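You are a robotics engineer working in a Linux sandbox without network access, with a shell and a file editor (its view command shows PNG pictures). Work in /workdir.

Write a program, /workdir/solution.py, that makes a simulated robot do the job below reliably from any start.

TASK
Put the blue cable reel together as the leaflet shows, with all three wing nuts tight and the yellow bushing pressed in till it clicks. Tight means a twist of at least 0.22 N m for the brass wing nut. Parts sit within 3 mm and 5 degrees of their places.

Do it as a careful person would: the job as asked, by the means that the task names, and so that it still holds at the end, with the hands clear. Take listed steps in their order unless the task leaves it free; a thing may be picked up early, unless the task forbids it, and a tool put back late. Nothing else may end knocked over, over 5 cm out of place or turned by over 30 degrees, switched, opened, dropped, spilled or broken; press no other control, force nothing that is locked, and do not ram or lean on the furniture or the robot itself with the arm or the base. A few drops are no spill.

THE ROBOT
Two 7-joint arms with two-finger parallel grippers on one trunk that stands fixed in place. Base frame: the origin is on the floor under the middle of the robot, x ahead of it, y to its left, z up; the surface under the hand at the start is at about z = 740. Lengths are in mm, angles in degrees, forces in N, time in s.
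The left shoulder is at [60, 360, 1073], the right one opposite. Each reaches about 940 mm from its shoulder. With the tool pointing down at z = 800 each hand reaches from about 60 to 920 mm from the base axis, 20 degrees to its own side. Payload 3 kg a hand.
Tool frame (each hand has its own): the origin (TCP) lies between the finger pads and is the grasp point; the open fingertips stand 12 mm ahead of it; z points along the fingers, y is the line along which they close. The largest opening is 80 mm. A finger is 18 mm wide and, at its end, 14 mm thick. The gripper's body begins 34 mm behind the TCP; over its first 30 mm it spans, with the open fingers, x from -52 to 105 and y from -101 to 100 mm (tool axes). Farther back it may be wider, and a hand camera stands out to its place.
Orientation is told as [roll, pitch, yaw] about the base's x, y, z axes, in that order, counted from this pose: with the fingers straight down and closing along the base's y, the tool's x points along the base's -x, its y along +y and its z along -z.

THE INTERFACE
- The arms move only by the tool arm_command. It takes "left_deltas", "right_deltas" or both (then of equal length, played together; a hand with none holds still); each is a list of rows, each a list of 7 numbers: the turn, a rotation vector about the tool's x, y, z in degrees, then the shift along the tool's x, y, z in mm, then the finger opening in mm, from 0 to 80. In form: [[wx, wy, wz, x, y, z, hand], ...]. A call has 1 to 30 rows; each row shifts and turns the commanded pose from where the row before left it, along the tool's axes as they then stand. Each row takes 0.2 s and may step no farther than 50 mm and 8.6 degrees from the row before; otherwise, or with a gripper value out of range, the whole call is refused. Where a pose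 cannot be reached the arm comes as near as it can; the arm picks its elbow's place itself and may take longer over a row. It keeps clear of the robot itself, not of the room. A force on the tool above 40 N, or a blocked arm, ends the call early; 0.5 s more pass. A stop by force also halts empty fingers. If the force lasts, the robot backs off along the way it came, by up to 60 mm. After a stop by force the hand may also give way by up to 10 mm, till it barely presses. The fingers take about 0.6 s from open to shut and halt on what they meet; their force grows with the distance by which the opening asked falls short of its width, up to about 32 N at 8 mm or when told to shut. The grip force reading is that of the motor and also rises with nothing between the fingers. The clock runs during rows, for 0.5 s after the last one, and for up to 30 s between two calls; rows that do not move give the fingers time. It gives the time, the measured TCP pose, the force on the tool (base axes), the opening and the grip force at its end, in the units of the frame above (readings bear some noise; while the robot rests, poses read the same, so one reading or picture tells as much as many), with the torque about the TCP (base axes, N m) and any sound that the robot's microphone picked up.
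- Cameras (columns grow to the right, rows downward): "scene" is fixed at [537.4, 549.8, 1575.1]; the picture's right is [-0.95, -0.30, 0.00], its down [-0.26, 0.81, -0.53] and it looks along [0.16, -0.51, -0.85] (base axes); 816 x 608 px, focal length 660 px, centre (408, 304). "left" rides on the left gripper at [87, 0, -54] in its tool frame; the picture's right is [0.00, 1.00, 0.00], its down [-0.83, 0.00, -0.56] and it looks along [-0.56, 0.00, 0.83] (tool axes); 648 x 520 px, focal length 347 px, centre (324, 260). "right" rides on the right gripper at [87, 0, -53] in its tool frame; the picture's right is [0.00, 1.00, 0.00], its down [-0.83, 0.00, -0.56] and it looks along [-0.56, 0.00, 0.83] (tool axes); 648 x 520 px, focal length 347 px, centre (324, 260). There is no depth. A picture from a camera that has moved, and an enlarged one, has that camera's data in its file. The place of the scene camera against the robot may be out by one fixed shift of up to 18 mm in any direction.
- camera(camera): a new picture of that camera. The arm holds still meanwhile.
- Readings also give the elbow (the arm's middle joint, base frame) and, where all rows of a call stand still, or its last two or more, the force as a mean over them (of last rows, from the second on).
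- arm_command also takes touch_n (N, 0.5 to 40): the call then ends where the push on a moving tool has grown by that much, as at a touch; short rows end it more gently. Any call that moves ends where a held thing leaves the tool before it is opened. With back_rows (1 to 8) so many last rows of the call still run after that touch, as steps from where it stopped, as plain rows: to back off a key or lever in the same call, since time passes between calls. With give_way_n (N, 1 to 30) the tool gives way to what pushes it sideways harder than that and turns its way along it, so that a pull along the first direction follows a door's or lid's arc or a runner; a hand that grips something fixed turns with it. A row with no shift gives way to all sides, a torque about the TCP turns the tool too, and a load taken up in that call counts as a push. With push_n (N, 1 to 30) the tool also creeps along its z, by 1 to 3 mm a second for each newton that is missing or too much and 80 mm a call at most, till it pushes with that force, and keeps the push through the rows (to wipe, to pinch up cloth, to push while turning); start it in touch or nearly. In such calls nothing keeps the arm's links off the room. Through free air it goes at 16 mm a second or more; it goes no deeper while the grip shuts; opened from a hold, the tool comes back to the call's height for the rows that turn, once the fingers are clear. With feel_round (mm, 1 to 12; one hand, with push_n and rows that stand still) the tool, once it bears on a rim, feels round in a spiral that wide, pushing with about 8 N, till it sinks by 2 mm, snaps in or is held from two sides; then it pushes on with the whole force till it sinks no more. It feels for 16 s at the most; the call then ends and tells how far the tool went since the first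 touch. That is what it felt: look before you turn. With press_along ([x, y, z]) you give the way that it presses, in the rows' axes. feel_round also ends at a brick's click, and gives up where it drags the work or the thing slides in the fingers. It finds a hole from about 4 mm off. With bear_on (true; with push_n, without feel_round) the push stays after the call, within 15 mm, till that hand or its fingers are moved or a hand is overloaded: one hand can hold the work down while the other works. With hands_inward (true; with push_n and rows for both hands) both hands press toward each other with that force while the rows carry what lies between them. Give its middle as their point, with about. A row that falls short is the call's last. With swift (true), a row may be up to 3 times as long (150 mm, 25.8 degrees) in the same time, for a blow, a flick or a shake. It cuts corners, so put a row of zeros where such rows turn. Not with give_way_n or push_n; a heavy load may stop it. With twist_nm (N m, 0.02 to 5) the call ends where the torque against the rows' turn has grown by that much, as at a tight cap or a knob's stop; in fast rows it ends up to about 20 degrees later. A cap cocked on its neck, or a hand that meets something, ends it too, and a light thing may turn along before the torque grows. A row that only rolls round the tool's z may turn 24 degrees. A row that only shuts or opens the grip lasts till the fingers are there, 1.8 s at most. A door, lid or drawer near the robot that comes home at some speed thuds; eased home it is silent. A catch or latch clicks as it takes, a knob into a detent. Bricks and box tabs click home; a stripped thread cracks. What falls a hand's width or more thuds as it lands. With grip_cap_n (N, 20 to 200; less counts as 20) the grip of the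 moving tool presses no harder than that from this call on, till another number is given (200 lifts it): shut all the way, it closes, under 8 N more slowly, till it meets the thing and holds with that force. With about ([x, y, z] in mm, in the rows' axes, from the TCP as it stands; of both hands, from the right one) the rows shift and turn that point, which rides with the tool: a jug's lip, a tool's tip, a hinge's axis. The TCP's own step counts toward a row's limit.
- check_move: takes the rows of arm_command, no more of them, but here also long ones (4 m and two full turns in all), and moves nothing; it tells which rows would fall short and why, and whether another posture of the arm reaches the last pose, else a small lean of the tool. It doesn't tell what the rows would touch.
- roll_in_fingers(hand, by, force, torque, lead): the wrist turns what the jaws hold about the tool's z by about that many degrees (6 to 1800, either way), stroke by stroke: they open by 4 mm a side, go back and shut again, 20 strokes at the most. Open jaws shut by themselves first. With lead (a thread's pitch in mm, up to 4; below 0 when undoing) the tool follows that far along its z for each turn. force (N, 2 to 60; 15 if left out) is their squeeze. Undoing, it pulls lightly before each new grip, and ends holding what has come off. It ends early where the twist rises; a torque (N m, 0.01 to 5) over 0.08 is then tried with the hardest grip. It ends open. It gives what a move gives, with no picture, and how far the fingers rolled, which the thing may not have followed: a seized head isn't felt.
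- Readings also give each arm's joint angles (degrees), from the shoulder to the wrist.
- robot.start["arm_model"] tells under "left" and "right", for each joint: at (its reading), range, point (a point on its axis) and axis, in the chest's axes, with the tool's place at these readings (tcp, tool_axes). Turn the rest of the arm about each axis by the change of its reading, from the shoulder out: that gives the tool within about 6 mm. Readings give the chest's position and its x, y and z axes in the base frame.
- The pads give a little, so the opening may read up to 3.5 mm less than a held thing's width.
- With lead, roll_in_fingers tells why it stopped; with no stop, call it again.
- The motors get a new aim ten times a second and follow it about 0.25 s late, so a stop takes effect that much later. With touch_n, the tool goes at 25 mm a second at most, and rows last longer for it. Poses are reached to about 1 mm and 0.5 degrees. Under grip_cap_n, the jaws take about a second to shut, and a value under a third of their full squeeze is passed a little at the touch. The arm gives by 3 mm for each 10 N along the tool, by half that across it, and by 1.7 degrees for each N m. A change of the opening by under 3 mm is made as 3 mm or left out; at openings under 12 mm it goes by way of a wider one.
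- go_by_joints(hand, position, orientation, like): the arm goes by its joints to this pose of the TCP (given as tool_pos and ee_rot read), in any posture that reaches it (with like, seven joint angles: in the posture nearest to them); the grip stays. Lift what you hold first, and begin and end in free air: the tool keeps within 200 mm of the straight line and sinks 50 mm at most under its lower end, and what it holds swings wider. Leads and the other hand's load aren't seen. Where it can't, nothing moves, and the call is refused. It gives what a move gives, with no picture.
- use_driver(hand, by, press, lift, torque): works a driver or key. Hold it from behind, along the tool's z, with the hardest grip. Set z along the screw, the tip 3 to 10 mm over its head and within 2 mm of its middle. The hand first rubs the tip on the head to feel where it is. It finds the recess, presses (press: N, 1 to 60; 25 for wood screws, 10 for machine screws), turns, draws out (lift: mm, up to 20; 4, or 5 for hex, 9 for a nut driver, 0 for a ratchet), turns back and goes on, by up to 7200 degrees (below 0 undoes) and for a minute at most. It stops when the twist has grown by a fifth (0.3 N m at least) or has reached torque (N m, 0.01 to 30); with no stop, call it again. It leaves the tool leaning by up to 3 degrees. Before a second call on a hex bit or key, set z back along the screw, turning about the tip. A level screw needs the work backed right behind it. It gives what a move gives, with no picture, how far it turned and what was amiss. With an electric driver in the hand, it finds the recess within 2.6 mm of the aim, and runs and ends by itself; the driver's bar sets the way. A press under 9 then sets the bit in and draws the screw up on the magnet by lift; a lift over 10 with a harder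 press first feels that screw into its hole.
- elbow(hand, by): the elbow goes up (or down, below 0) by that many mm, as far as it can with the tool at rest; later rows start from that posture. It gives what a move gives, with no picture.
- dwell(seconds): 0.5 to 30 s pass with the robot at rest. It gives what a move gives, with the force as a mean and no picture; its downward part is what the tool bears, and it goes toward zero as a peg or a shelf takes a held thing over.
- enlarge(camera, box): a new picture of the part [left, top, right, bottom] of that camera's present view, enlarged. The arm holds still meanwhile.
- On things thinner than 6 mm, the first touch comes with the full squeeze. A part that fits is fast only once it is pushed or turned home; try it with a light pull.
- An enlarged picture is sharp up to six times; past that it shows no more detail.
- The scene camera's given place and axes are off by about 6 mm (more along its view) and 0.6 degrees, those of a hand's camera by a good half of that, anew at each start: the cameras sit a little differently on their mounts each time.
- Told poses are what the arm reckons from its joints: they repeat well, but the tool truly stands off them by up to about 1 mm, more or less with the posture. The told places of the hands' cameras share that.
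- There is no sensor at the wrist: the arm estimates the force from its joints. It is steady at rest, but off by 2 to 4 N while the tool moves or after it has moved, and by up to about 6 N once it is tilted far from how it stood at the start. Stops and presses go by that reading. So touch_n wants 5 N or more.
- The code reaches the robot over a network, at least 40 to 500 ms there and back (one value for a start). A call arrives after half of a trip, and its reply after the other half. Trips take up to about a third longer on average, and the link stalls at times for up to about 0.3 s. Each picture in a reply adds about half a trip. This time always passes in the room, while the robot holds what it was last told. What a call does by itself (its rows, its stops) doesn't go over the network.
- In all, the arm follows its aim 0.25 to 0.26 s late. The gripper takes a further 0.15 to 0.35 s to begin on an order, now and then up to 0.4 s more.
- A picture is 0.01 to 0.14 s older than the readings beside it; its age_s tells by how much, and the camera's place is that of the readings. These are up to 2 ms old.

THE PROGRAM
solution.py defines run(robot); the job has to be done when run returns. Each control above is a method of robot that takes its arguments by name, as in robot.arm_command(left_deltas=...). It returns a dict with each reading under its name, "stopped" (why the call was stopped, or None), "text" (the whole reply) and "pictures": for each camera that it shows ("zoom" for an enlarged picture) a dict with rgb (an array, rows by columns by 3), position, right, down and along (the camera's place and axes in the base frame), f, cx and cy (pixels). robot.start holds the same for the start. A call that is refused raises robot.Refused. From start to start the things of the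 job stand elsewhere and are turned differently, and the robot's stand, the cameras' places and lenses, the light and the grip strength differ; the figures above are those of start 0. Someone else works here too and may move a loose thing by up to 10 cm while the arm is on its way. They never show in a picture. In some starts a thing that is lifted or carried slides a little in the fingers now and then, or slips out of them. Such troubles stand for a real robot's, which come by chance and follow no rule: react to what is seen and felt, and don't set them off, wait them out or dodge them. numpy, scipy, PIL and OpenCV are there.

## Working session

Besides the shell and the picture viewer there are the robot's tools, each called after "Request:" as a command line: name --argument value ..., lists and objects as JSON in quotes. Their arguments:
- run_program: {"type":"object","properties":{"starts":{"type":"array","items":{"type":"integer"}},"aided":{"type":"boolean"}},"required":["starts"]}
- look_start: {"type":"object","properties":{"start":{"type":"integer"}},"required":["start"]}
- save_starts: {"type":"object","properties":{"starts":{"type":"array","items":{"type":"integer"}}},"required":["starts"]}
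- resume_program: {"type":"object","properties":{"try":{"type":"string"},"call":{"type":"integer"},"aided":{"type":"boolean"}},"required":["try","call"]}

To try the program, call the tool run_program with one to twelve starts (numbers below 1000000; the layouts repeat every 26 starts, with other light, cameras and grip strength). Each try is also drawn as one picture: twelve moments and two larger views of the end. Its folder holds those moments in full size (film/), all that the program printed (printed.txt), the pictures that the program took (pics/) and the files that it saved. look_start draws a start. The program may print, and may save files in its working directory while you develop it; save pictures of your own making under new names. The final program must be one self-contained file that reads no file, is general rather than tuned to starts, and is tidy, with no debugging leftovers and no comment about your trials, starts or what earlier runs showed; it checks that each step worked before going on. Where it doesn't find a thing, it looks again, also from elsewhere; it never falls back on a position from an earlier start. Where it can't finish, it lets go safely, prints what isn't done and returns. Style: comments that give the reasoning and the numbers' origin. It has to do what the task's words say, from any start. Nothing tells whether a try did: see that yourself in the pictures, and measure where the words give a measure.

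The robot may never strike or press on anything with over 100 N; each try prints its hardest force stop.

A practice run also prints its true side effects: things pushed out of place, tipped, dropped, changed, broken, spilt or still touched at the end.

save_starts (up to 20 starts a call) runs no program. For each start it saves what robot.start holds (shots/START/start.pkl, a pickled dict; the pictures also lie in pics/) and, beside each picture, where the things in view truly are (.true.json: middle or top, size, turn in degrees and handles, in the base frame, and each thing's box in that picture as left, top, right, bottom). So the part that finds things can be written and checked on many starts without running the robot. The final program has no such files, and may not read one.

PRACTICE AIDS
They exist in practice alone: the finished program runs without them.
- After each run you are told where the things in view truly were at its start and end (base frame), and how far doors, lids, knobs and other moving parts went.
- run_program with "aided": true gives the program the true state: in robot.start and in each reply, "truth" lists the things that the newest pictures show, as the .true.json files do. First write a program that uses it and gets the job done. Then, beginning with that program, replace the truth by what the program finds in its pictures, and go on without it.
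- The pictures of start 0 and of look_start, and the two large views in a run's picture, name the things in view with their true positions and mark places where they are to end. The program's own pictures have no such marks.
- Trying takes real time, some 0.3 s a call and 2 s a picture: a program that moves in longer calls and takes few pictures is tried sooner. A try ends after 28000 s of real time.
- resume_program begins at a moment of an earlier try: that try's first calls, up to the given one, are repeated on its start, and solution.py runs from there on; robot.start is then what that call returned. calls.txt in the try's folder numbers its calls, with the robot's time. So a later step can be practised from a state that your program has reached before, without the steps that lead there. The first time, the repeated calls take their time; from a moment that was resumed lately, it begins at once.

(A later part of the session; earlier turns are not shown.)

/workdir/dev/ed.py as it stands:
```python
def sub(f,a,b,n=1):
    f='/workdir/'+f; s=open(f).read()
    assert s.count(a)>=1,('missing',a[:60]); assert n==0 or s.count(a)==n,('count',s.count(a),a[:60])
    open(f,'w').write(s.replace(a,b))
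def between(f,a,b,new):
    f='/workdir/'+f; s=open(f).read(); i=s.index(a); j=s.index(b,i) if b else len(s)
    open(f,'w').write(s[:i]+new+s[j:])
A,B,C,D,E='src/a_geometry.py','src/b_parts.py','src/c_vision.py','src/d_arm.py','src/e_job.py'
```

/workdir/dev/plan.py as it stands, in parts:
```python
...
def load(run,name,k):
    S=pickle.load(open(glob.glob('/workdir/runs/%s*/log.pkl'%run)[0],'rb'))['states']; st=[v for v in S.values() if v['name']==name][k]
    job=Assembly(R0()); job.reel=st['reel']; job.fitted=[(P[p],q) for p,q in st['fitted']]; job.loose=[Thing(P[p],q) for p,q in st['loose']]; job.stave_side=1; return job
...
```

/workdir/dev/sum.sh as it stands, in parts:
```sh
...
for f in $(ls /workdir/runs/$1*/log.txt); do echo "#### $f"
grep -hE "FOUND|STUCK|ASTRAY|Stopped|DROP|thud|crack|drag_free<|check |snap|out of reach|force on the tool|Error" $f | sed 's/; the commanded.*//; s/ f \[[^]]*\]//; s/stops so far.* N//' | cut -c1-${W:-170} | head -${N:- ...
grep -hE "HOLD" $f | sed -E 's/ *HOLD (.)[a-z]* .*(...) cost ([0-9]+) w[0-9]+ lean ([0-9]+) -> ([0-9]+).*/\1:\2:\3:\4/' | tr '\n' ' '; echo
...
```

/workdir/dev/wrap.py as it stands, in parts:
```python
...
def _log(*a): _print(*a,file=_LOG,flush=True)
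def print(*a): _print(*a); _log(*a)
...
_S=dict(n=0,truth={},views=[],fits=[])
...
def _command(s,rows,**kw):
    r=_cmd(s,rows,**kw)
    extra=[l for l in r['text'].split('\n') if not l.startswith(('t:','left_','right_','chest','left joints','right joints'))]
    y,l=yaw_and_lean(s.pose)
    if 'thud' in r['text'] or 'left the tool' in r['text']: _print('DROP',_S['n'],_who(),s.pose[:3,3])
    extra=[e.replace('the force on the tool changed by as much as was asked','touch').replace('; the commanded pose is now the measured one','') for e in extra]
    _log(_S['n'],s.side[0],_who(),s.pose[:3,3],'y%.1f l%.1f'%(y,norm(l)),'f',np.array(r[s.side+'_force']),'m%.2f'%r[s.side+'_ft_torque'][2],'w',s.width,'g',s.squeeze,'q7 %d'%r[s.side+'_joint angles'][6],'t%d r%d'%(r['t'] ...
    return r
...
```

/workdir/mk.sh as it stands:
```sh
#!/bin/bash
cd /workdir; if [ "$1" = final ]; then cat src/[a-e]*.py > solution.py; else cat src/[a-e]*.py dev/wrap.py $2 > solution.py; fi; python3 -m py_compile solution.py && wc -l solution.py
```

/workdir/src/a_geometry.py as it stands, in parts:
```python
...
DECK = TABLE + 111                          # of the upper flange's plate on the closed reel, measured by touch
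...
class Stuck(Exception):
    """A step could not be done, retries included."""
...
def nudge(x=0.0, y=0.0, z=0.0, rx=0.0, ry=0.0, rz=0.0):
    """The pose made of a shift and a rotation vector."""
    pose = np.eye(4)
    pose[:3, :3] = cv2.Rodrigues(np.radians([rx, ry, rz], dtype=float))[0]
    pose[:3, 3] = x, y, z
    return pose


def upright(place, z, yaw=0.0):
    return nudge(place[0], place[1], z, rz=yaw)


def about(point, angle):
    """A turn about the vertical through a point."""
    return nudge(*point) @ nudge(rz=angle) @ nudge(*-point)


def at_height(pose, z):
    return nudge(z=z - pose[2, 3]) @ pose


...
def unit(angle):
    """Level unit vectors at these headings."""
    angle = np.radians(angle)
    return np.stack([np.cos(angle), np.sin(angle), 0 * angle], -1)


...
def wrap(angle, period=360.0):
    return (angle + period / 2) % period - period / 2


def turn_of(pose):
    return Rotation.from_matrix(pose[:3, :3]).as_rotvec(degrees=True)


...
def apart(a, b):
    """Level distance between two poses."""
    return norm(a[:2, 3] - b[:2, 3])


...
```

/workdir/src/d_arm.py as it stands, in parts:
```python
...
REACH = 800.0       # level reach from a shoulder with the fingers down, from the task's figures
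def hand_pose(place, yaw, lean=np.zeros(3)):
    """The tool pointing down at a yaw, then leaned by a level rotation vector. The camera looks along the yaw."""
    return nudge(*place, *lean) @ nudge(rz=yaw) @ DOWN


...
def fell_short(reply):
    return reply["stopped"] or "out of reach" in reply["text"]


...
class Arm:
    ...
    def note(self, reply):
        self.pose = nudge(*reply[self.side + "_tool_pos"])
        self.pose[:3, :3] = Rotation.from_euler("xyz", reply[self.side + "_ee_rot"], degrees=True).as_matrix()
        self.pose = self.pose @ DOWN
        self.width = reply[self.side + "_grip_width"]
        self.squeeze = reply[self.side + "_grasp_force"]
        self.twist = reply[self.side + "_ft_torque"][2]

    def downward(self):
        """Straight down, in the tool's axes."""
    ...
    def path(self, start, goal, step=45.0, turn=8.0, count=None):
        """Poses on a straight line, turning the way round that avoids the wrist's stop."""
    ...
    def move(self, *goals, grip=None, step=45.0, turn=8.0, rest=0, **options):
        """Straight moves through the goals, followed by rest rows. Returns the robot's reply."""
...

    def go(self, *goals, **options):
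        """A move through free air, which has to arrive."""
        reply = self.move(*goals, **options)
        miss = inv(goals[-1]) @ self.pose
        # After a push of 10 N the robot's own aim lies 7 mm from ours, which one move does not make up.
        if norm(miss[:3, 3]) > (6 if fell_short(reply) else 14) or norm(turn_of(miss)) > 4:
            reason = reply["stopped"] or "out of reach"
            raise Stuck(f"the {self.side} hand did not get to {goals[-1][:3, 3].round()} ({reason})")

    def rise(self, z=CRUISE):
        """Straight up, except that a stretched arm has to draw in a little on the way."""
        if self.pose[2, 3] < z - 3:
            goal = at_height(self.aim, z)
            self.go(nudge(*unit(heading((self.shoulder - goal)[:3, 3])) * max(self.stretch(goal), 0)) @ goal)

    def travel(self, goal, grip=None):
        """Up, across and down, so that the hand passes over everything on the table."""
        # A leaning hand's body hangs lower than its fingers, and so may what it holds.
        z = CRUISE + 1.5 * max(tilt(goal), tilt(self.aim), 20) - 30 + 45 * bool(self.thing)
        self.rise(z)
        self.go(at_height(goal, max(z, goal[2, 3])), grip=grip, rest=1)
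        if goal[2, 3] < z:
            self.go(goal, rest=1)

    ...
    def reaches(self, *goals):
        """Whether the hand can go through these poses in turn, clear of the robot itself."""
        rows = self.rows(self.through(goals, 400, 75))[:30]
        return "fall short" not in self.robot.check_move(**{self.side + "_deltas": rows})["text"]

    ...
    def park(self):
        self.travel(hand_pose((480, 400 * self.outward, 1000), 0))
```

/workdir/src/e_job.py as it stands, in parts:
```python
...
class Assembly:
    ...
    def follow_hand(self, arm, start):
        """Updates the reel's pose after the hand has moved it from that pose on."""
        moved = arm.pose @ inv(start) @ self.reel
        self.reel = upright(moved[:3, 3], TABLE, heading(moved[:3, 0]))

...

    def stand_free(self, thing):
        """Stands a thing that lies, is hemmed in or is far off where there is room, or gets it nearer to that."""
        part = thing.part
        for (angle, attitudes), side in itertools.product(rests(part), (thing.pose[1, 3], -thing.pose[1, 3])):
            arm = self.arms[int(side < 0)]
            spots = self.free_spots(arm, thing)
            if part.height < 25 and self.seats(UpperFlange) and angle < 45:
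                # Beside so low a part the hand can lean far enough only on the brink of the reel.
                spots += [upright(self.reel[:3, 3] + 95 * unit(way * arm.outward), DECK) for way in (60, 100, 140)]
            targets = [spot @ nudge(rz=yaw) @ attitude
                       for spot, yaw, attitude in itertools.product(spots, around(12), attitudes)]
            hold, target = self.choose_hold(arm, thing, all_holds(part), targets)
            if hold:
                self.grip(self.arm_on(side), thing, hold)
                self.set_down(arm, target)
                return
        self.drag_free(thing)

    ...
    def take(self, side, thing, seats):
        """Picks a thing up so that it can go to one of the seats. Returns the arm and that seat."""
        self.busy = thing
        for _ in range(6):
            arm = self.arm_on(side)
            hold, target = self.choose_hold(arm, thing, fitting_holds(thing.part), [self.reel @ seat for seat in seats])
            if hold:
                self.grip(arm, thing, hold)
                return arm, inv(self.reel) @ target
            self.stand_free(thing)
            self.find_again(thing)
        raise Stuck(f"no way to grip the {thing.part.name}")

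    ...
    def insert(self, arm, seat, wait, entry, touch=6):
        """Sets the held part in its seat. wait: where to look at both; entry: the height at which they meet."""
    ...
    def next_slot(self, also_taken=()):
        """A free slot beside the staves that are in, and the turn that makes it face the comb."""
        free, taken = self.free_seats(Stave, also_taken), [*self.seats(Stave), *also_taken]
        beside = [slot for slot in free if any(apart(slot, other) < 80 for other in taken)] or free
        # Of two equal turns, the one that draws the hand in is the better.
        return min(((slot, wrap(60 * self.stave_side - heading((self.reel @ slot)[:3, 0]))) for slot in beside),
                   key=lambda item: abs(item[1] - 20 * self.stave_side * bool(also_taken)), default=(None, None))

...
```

```bash
cd /workdir && python3 - <<'P'
import pickle,glob
f=sorted(glob.glob('shots/*/start.pkl'))
print(f[:20])
s=pickle.load(open(f[0],'rb'))
for side in ('left','right'):
    m=s['arm_model'][side]
    print(side,type(m)); 
    for k,v in m.items(): print(' ',k,v)
for g in f:
    s=pickle.load(open(g,'rb')); print(g,s['left_joint angles'],s['right_joint angles'],s['left_tool_pos'],s.get('chest position'))
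P
ls dev
```

```text
['shots/0/start.pkl', 'shots/1/start.pkl', 'shots/10/start.pkl', 'shots/11/start.pkl', 'shots/12/start.pkl', 'shots/2/start.pkl', 'shots/3/start.pkl', 'shots/4/start.pkl', 'shots/5/start.pkl', 'shots/6/start.pkl', 'shots/7/start.pkl', 'shots/8/start.pkl', 'shots/9/start.pkl']
left <class 'dict'>
  at [4.33, 5.4, 4.12, 124.08, -0.58, 50.66, 8.71]
  range [[-164.0, 164.0], [-99.0, 99.0], [-164.0, 164.0], [6.0, 174.0], [-164.0, 164.0], [-33.0, 179.0], [-209.0, 119.0]]
  point [[60.0, 360.0, 0.0], [60.0, 360.0, 0.0], [89.6, 357.8, 314.6], [170.9, 345.6, 306.9], [515.8, 293.2, 126.5], [515.8, 293.2, 126.5], [602.5, 279.9, 19.3]]
  axis [[0.0, 0.0, -1.0], [0.0756, 0.9971, 0.0], [-0.0938, 0.0071, -0.9956], [0.1468, 0.9892, -0.0068], [-0.763, 0.1176, 0.6356], [0.1531, 0.9882, 0.0011], [0.002, -0.0014, 1.0]]
  slides [False, False, False, False, False, False, False]
  tcp [602.3, 280.1, -80.7]
  tool_axes [[-1.0, 0.0018, 0.002], [0.0018, 1.0, 0.0014], [-0.002, 0.0014, -1.0]]
right <class 'dict'>
  at [11.52, 10.04, 5.8, 113.78, -1.26, 56.15, 17.9]
  range [[-164.0, 164.0], [-99.0, 99.0], [-164.0, 164.0], [6.0, 174.0], [-164.0, 164.0], [-33.0, 179.0], [-209.0, 119.0]]
  point [[60.0, -360.0, 0.0], [60.0, -360.0, 0.0], [114.0, -349.0, 311.2], [191.5, -324.7, 296.9], [539.5, -214.1, 152.0], [539.5, -214.1, 152.0], [623.4, -187.1, 45.2]]
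  axis [[0.0, 0.0, 1.0], [-0.1997, 0.9799, 0.0], [0.1708, 0.0348, 0.9847], [-0.2961, 0.955, 0.0176], [0.7911, 0.2555, -0.5557], [-0.3078, 0.9515, -0.0006], [0.0017, -0.0001, -1.0]]
  slides [False, False, False, False, False, False, False]
  tcp [623.5, -187.1, -54.8]
  tool_axes [[-1.0, -0.0005, -0.0017], [-0.0005, 1.0, -0.0001], [0.0017, -0.0001, -1.0]]
shots/0/start.pkl [4.3, 5.4, 4.1, 124.1, -0.6, 50.7, 8.7] [11.5, 10.0, 5.8, 113.8, -1.3, 56.1, 17.9] [602.4, 280.1, 992.4] [0.0, -0.0, 1072.9]
shots/1/start.pkl [4.4, -23.7, 5.3, 146.3, 2.6, 57.3, 7.9] [15.5, -7.2, 5.3, 138.0, 0.9, 49.2, 20.2] [458.5, 290.1, 1050.6] [0.1, 0.1, 1073.0]
shots/10/start.pkl [5.9, 11.1, 4.1, 116.8, -1.0, 52.1, 10.5] [4.9, -2.3, 2.8, 124.2, 0.2, 58.1, 7.6] [634.8, 260.3, 989.4] [0.1, 0.0, 1073.0]
shots/11/start.pkl [4.8, -20.1, 7.0, 144.4, 2.9, 55.6, 9.7] [12.7, -11.3, 6.5, 130.3, 1.5, 60.8, 18.4] [471.9, 272.3, 1041.9] [-0.1, -0.3, 1073.0]
shots/12/start.pkl [-46.6, -21.0, -0.1, 143.5, 0.0, 57.5, -46.6] [14.0, 8.8, 5.8, 105.2, -0.9, 66.1, 20.0] [348.4, 665.4, 1053.8] [-0.1, -0.3, 1073.0]
shots/2/start.pkl [-45.1, -14.9, -2.6, 148.9, -0.9, 46.0, -47.0] [20.8, -5.0, 5.1, 126.9, 0.5, 58.0, 25.5] [342.8, 670.6, 985.3] [0.1, -0.0, 1072.8]
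shots/3/start.pkl [-42.8, 4.7, -1.2, 126.0, 0.1, 49.3, -44.1] [17.2, -3.3, 4.8, 123.2, 0.3, 60.0, 21.8] [448.8, 736.3, 986.3] [-0.0, 0.0, 1073.0]
shots/4/start.pkl [-46.2, -18.3, 0.5, 146.5, 0.2, 51.8, -45.8] [17.7, -4.5, 5.0, 125.5, 0.4, 59.0, 22.4] [353.5, 659.9, 1019.2] [0.1, -0.1, 1073.2]
shots/5/start.pkl [-43.4, 4.7, -1.2, 126.0, 0.1, 49.3, -44.7] [12.0, -1.5, 4.1, 134.0, 0.2, 47.5, 16.1] [445.6, 739.9, 986.6] [-0.1, 0.1, 1073.1]
shots/6/start.pkl [5.7, 1.3, 2.8, 129.8, -0.1, 48.8, 8.5] [22.2, -3.1, 5.7, 131.5, 0.4, 51.6, 27.7] [575.9, 283.1, 989.5] [-0.1, 0.0, 1072.9]
shots/7/start.pkl [-47.3, -16.1, 0.9, 148.2, 0.4, 48.1, -46.5] [5.6, 9.4, 3.0, 114.1, -0.6, 56.5, 8.9] [349.6, 663.3, 996.4] [-0.2, 0.2, 1073.0]
shots/8/start.pkl [0.7, -4.9, -0.1, 127.7, 0.0, 57.2, 0.6] [12.9, -9.8, 5.6, 140.5, 1.2, 49.3, 17.5] [570.6, 354.0, 1049.0] [0.1, -0.1, 1072.8]
shots/9/start.pkl [4.5, -22.1, 6.6, 140.1, 2.8, 61.9, 9.3] [13.4, 11.8, 4.2, 111.4, -1.0, 56.8, 18.0] [475.2, 274.2, 1081.1] [-0.1, 0.1, 1072.9]
base0.py
base1.py
brief.sh
c1.py
ed.py
g1.py
g2.py
g3.py
g4.py
geo.py
heldset.py
hs.py
mock.py
mont.py
mountL.pkl
off.py
p0.pkl
plan.py
res.sh
resid.py
seg.sh
show.py
slides.py
src_before_tidy
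state.py
sum.sh
t1.py
t10.py
t11.py
t12.py
t13.py
t2.py
t3.py
t4.py
t5.py
t6.py
t7.py
t8.py
t9.py
wrap.py
x1.py
x2.py
x3.py
x4.py
x5.py
x6.py
```

```bash
cd /workdir && python3 - <<'P'
import sys; sys.path.insert(0,'dev')
from ed import *
sub('dev/wrap.py',"""'q7 %d'%r[s.side+'_joint angles'][6],""","""'q7 %s'%','.join('%d'%q for q in r[s.side+'_joint angles']),""")
P
cat > /tmp/x.py <<'P'
def experiment(robot):
    for side in ('left','right'):
        a=Arm(robot,side); o=a.outward
        def J(r,tag): print(side,tag,r[side+'_joint angles'],r[side+'_tool_pos'],r[side+'_ee_rot'],r[side+'_elbow'],r['t'],[l for l in r['text'].split('\n') if not l.startswith(('t:','left_','right_','chest'))])
        def gj(like,pos=(480,400*o,1040),rot=(0,0,0)):
            try:
                r=robot.go_by_joints(hand=side,position=list(pos),orientation=list(rot),like=like); a.note(r); a.aim=a.pose; J(r,'gj')
            except robot.Refused as e: print('refused',e)
        a.park(); J(_S['last'],'park')
        gj([0,-20,0,140,0,60,0])
        gj([150,20,-150,140,0,60,0])
        try:
            a.travel(hand_pose((680,200*o,975),0)); J(_S['last'],'out')
            a.travel(hand_pose((600,450*o,975),0)); J(_S['last'],'out')
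        except Stuck as e: print(e); J(_S['last'],'stuck')
        gj([0,-20,0,140,0,60,0])
        gj([80,-20,-80,140,0,60,0])
        a.travel(hand_pose((680,200*o,975),0)); J(_S['last'],'out')
        a.park(); J(_S['last'],'park')
        gj([0,-20,0,140,0,60,0])
        a.travel(hand_pose((680,200*o,975),0)); J(_S['last'],'out')
        a.park(); J(_S['last'],'park')
P
./mk.sh dev /tmp/x.py
```

```text
2168 solution.py
```

Request:
run_program --starts '[26]' --aided true

```text
start 26: the program ran to its end; ended at 60 s after 24 calls; force stops 0; side effects: none; picture: runs/058_start26/film.png
truly, at the start (base frame, mm): lower reel flange middle [765.0, 8.0, 801.0], turned -101.0 degrees; barrel stave middle [699.0, 344.0, 795.0], turned -73.0 degrees; barrel stave middle [759.0, 362.0, 795.0], turned -73.0 degrees; barrel stave middle [819.0, 380.0, 795.0], turned -73.0 degrees; barrel stave middle [729.0, 244.0, 795.0], turned -73.0 degrees; barrel stave middle [789.0, 262.0, 795.0], turned -73.0 degrees; barrel stave middle [849.0, 281.0, 795.0], turned -73.0 degrees; axle tube middle [620.0, 215.0, 785.0], turned -95.0 degrees; upper reel flange middle [829.0, -283.0, 755.0], turned -84.0 degrees; axle bushing middle [652.0, -250.0, 751.0], turned -75.0 degrees; brass wing nut middle [578.0, 243.0, 749.0], turned -91.0 degrees; brass wing nut middle [566.0, 371.0, 749.0], turned -105.0 degrees; brass wing nut middle [647.0, -346.0, 749.0], turned -108.0 degrees
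truly, at the end (base frame, mm): lower reel flange middle [765.0, 8.0, 801.0], turned -101.0 degrees; barrel stave middle [699.0, 344.0, 795.0], turned -73.0 degrees; barrel stave middle [759.0, 362.0, 795.0], turned -73.0 degrees; barrel stave middle [819.0, 380.0, 795.0], turned -73.0 degrees; barrel stave middle [729.0, 244.0, 795.0], turned -73.0 degrees; barrel stave middle [789.0, 262.0, 795.0], turned -73.0 degrees; barrel stave middle [849.0, 281.0, 795.0], turned -73.0 degrees; axle tube middle [620.0, 215.0, 785.0], turned -95.0 degrees; upper reel flange middle [829.0, -283.0, 755.0], turned -84.0 degrees; axle bushing middle [652.0, -250.0, 751.0], turned -75.0 degrees; brass wing nut middle [578.0, 243.0, 749.0], turned -91.0 degrees; brass wing nut middle [566.0, 371.0, 749.0], turned -105.0 degrees; brass wing nut middle [647.0, -346.0, 749.0], turned -108.0 degrees; stave comb middle [775.0, 312.0, 752.0], turned -73.0 degrees
110.0]"]
left gj [-2.2, -19.6, -3.2, 144.4, -1.2, 55.3, -4.3] [480.0, 400.0, 1040.1] [-0.1, 0.0, 0.2] [31.0, 363.2, 1398.1] 25.7 []
left out [8.6, 21.3, 6.5, 104.2, -2.8, 54.8, 16.1] [678.9, 199.8, 974.9] [-0.1, 0.2, -0.2] [248.0, 322.0, 1338.2] 28.1 ["left joints allow a turn about the tool's z of: [250.0, -110.0]"]
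left park [-2.9, -16.2, -2.5, 147.5, -1.1, 48.6, -4.8] [480.2, 400.1, 1000.7] [0.1, 0.0, -0.2] [51.0, 362.9, 1399.0] 30.4 ["left joints allow a turn about the tool's z of: [250.0, -130.0]"]
right park [-1.2, -16.1, -4.3, 147.5, -1.4, 48.5, -4.3] [480.2, -400.2, 999.7] [0.2, 0.0, -0.1] [51.1, -366.1, 1399.0] 32.0 ["right joints allow a turn about the tool's z of: [130.0, -250.0]"]
right gj [-1.2, -19.6, -4.1, 144.4, -1.5, 55.2, -4.1] [480.2, -399.7, 1040.0] [0.1, 0.0, -0.1] [31.1, -364.9, 1398.0] 33.0 []
right gj [144.0, 22.6, -150.6, 144.3, 13.3, 56.3, -16.1] [479.7, -400.3, 1040.1] [0.1, -0.2, 0.1] [39.0, -294.8, 1391.9] 37.9 []
right out [147.5, -34.0, -125.2, 102.4, -31.6, 60.8, 34.0] [680.4, -199.5, 973.1] [0.0, 0.3, 0.0] [279.1, -419.0, 1308.0] 40.1 ["right joints allow a turn about the tool's z of: [90.0, -260.0]"]
right out [106.4, -15.9, -114.1, 124.6, -18.8, 50.4, 3.8] [599.7, -450.4, 975.3] [0.1, 0.1, 0.0] [166.2, -453.0, 1367.9] 42.2 ["right joints allow a turn about the tool's z of: [120.0, -240.0]"]
right gj [-1.9, -19.8, -3.5, 144.6, -1.3, 55.1, -4.7] [479.7, -400.1, 1039.9] [0.1, -0.1, 0.3] [30.0, -364.0, 1398.0] 46.2 []
right gj [50.1, -32.5, -52.2, 143.2, -29.2, 61.3, 17.8] [479.8, -399.7, 1039.9] [-0.2, -0.2, -0.2] [28.9, -499.0, 1366.8] 48.5 []
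right out [58.7, 31.2, -50.8, 103.0, 28.0, 59.3, -3.0] [679.0, -198.6, 975.0] [0.1, 0.2, 0.2] [223.1, -215.2, 1315.9] 50.8 ["right joints allow a turn about the tool's z of: [140.0, -220.0]"]
right park [53.1, -29.2, -57.8, 145.9, -30.3, 54.8, 17.3] [480.4, -400.4, 999.8] [0.1, 0.1, 0.2] [46.0, -495.0, 1370.0] 53.0 ["right joints allow a turn about the tool's z of: [110.0, -250.0]"]
right gj [-2.0, -19.9, -3.3, 144.7, -1.3, 54.9, -4.2] [479.7, -399.7, 1039.9] [0.1, -0.3, -0.2] [30.1, -363.9, 1398.0] 55.4 []
right out [8.8, 21.5, 6.4, 104.1, -3.1, 54.7, 16.3] [679.4, -199.4, 973.5] [-0.2, 0.1, 0.3] [249.1, -321.0, 1337.0] 57.7 ["right joints allow a turn about the tool's z of: [110.0, -250.0]"]
right park [-2.7, -16.1, -2.7, 147.4, -1.3, 48.7, -4.7] [480.2, -400.5, 1000.4] [-0.2, 0.1, 0.3] [51.1, -363.9, 1399.2] 60.1 ["right joints allow a turn about the tool's z of: [130.0, -250.0]"]
```

```bash
cd /workdir && python3 - <<'P'
import sys; sys.path.insert(0,'dev')
from ed import *
sub(D,'''        self.twist = reply[self.side + "_ft_torque"][2]
''','''        self.twist = reply[self.side + "_ft_torque"][2]
        self.joints = reply[self.side + "_joint angles"]
''')
between(D,'    def go(self, *goals','    def rise(','''    def expect(self, goal, reply):
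        """Checks that a move through free air has arrived."""
        miss = inv(goal) @ self.pose
        # After a push of 10 N the robot's own aim lies 7 mm from ours, which one move does not make up.
        if norm(miss[:3, 3]) > (6 if fell_short(reply) else 14) or norm(turn_of(miss)) > 4:
            reason = reply["stopped"] or "out of reach"
            raise Stuck(f"the {self.side} hand did not get to {goal[:3, 3].round()} ({reason})")

    def go(self, *goals, **options):
        self.expect(goals[-1], self.move(*goals, **options))

    def straighten(self):
        """Goes aside by its joints into the plain posture, with no roll in the upper arm or the forearm."""
        # On such a way the tool may sink by 50 mm, and swing.
        self.move(at_height(self.aim, 1040))
        try:
            self.note(self.robot.go_by_joints(hand=self.side, position=[480, 400 * self.outward, 1040],
                                              orientation=[0, 0, 0], like=[0, -20, 0, 144, 0, 55, 0]))
        except self.robot.Refused as refusal:
            raise Stuck(f"a change of posture was refused ({refusal})") from refusal
        self.aim = self.pose

''')
sub(D,'''        self.go(at_height(goal, max(z, goal[2, 3])), grip=grip, rest=1)
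        if goal''','''        aloft = at_height(goal, max(z, goal[2, 3]))
        reply = self.move(aloft, grip=grip, rest=1)
        # From move to move the posture drifts, the upper arm's roll above all, until a joint is at its end.
        if not self.thing and (abs(self.joints[2]) > 45 or "at its end" in reply["text"]):
            self.straighten()
            reply = self.move(aloft, rest=1)
        self.expect(aloft, reply)
        if goal''')
sub(E,'''    def stand_free(self, thing):
        """Stands a thing that lies, is hemmed in or is far off where there is room, or gets it nearer to that."""
''','''    def stand_free(self, thing, fitter):
        """Stands a thing that lies, is hemmed in or is far off where that arm can take it, or gets nearer to that."""
''')
sub(E,'''                # Beside so low a part the hand can lean far enough only on the brink of the reel.
                spots += [upright(self.reel[:3, 3] + 95 * unit(way * arm.outward), DECK) for way in (60, 100, 140)]
''','''                # The brink of the reel is in reach of both hands, and there they can lean far beside a low part.
                spots += [upright(self.reel[:3, 3] + 95 * unit(way * arm.outward), DECK) for way in (60, 100, 140)]
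            spots = [spot for spot in spots if apart(spot, fitter.shoulder) < REACH - 20] or spots
''')
sub(E,'self.stand_free(thing)\n','self.stand_free(thing, arm)\n')
P
grep -n "stand_free" dev/*.py | head; awk 'length>120' src/*.py
cat > /tmp/x.py <<'P'
_tr=Assembly.turn_reel
def _turn_reel(s,arm,slot):
    if s.next_slot([slot])[1] is not None: return _tr(s,arm,slot)
    rng=np.random.default_rng(int(s.reel[0,3]*100))
    for _ in range(20):
        turn=rng.uniform(-60,60); shift=np.array([rng.uniform(-20,70),rng.uniform(-10,50),0])*rng.integers(2)
        tool=arm.pose
        way=[nudge(*shift*p)@about(s.reel[:3,3],turn*p)@tool for p in np.arange(1,13)/12]
        if arm.reaches(way[-1]):
            _log('FORCED',turn,shift); arm.move(*way,touch_n=14); s.follow_hand(arm,tool); return
Assembly.turn_reel=_turn_reel
P
cat >> dev/wrap.py <<'P'
_st=Arm.straighten
def _straighten(s):
    q=s.joints; _st(s); _log('   STRAIGHTEN',s.side,_S['n'],q,'->',s.joints)
Arm.straighten=_straighten
P
sed -i 's/FOUND|STUCK/STRAIGHTEN|FOUND|STUCK/' dev/sum.sh
./mk.sh dev /tmp/x.py
```

```text
dev/t7.py:20:            job.stand_free(th)
dev/x3.py:15:        try: job.stand_free(t); job.find_again(t)
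2182 solution.py
```

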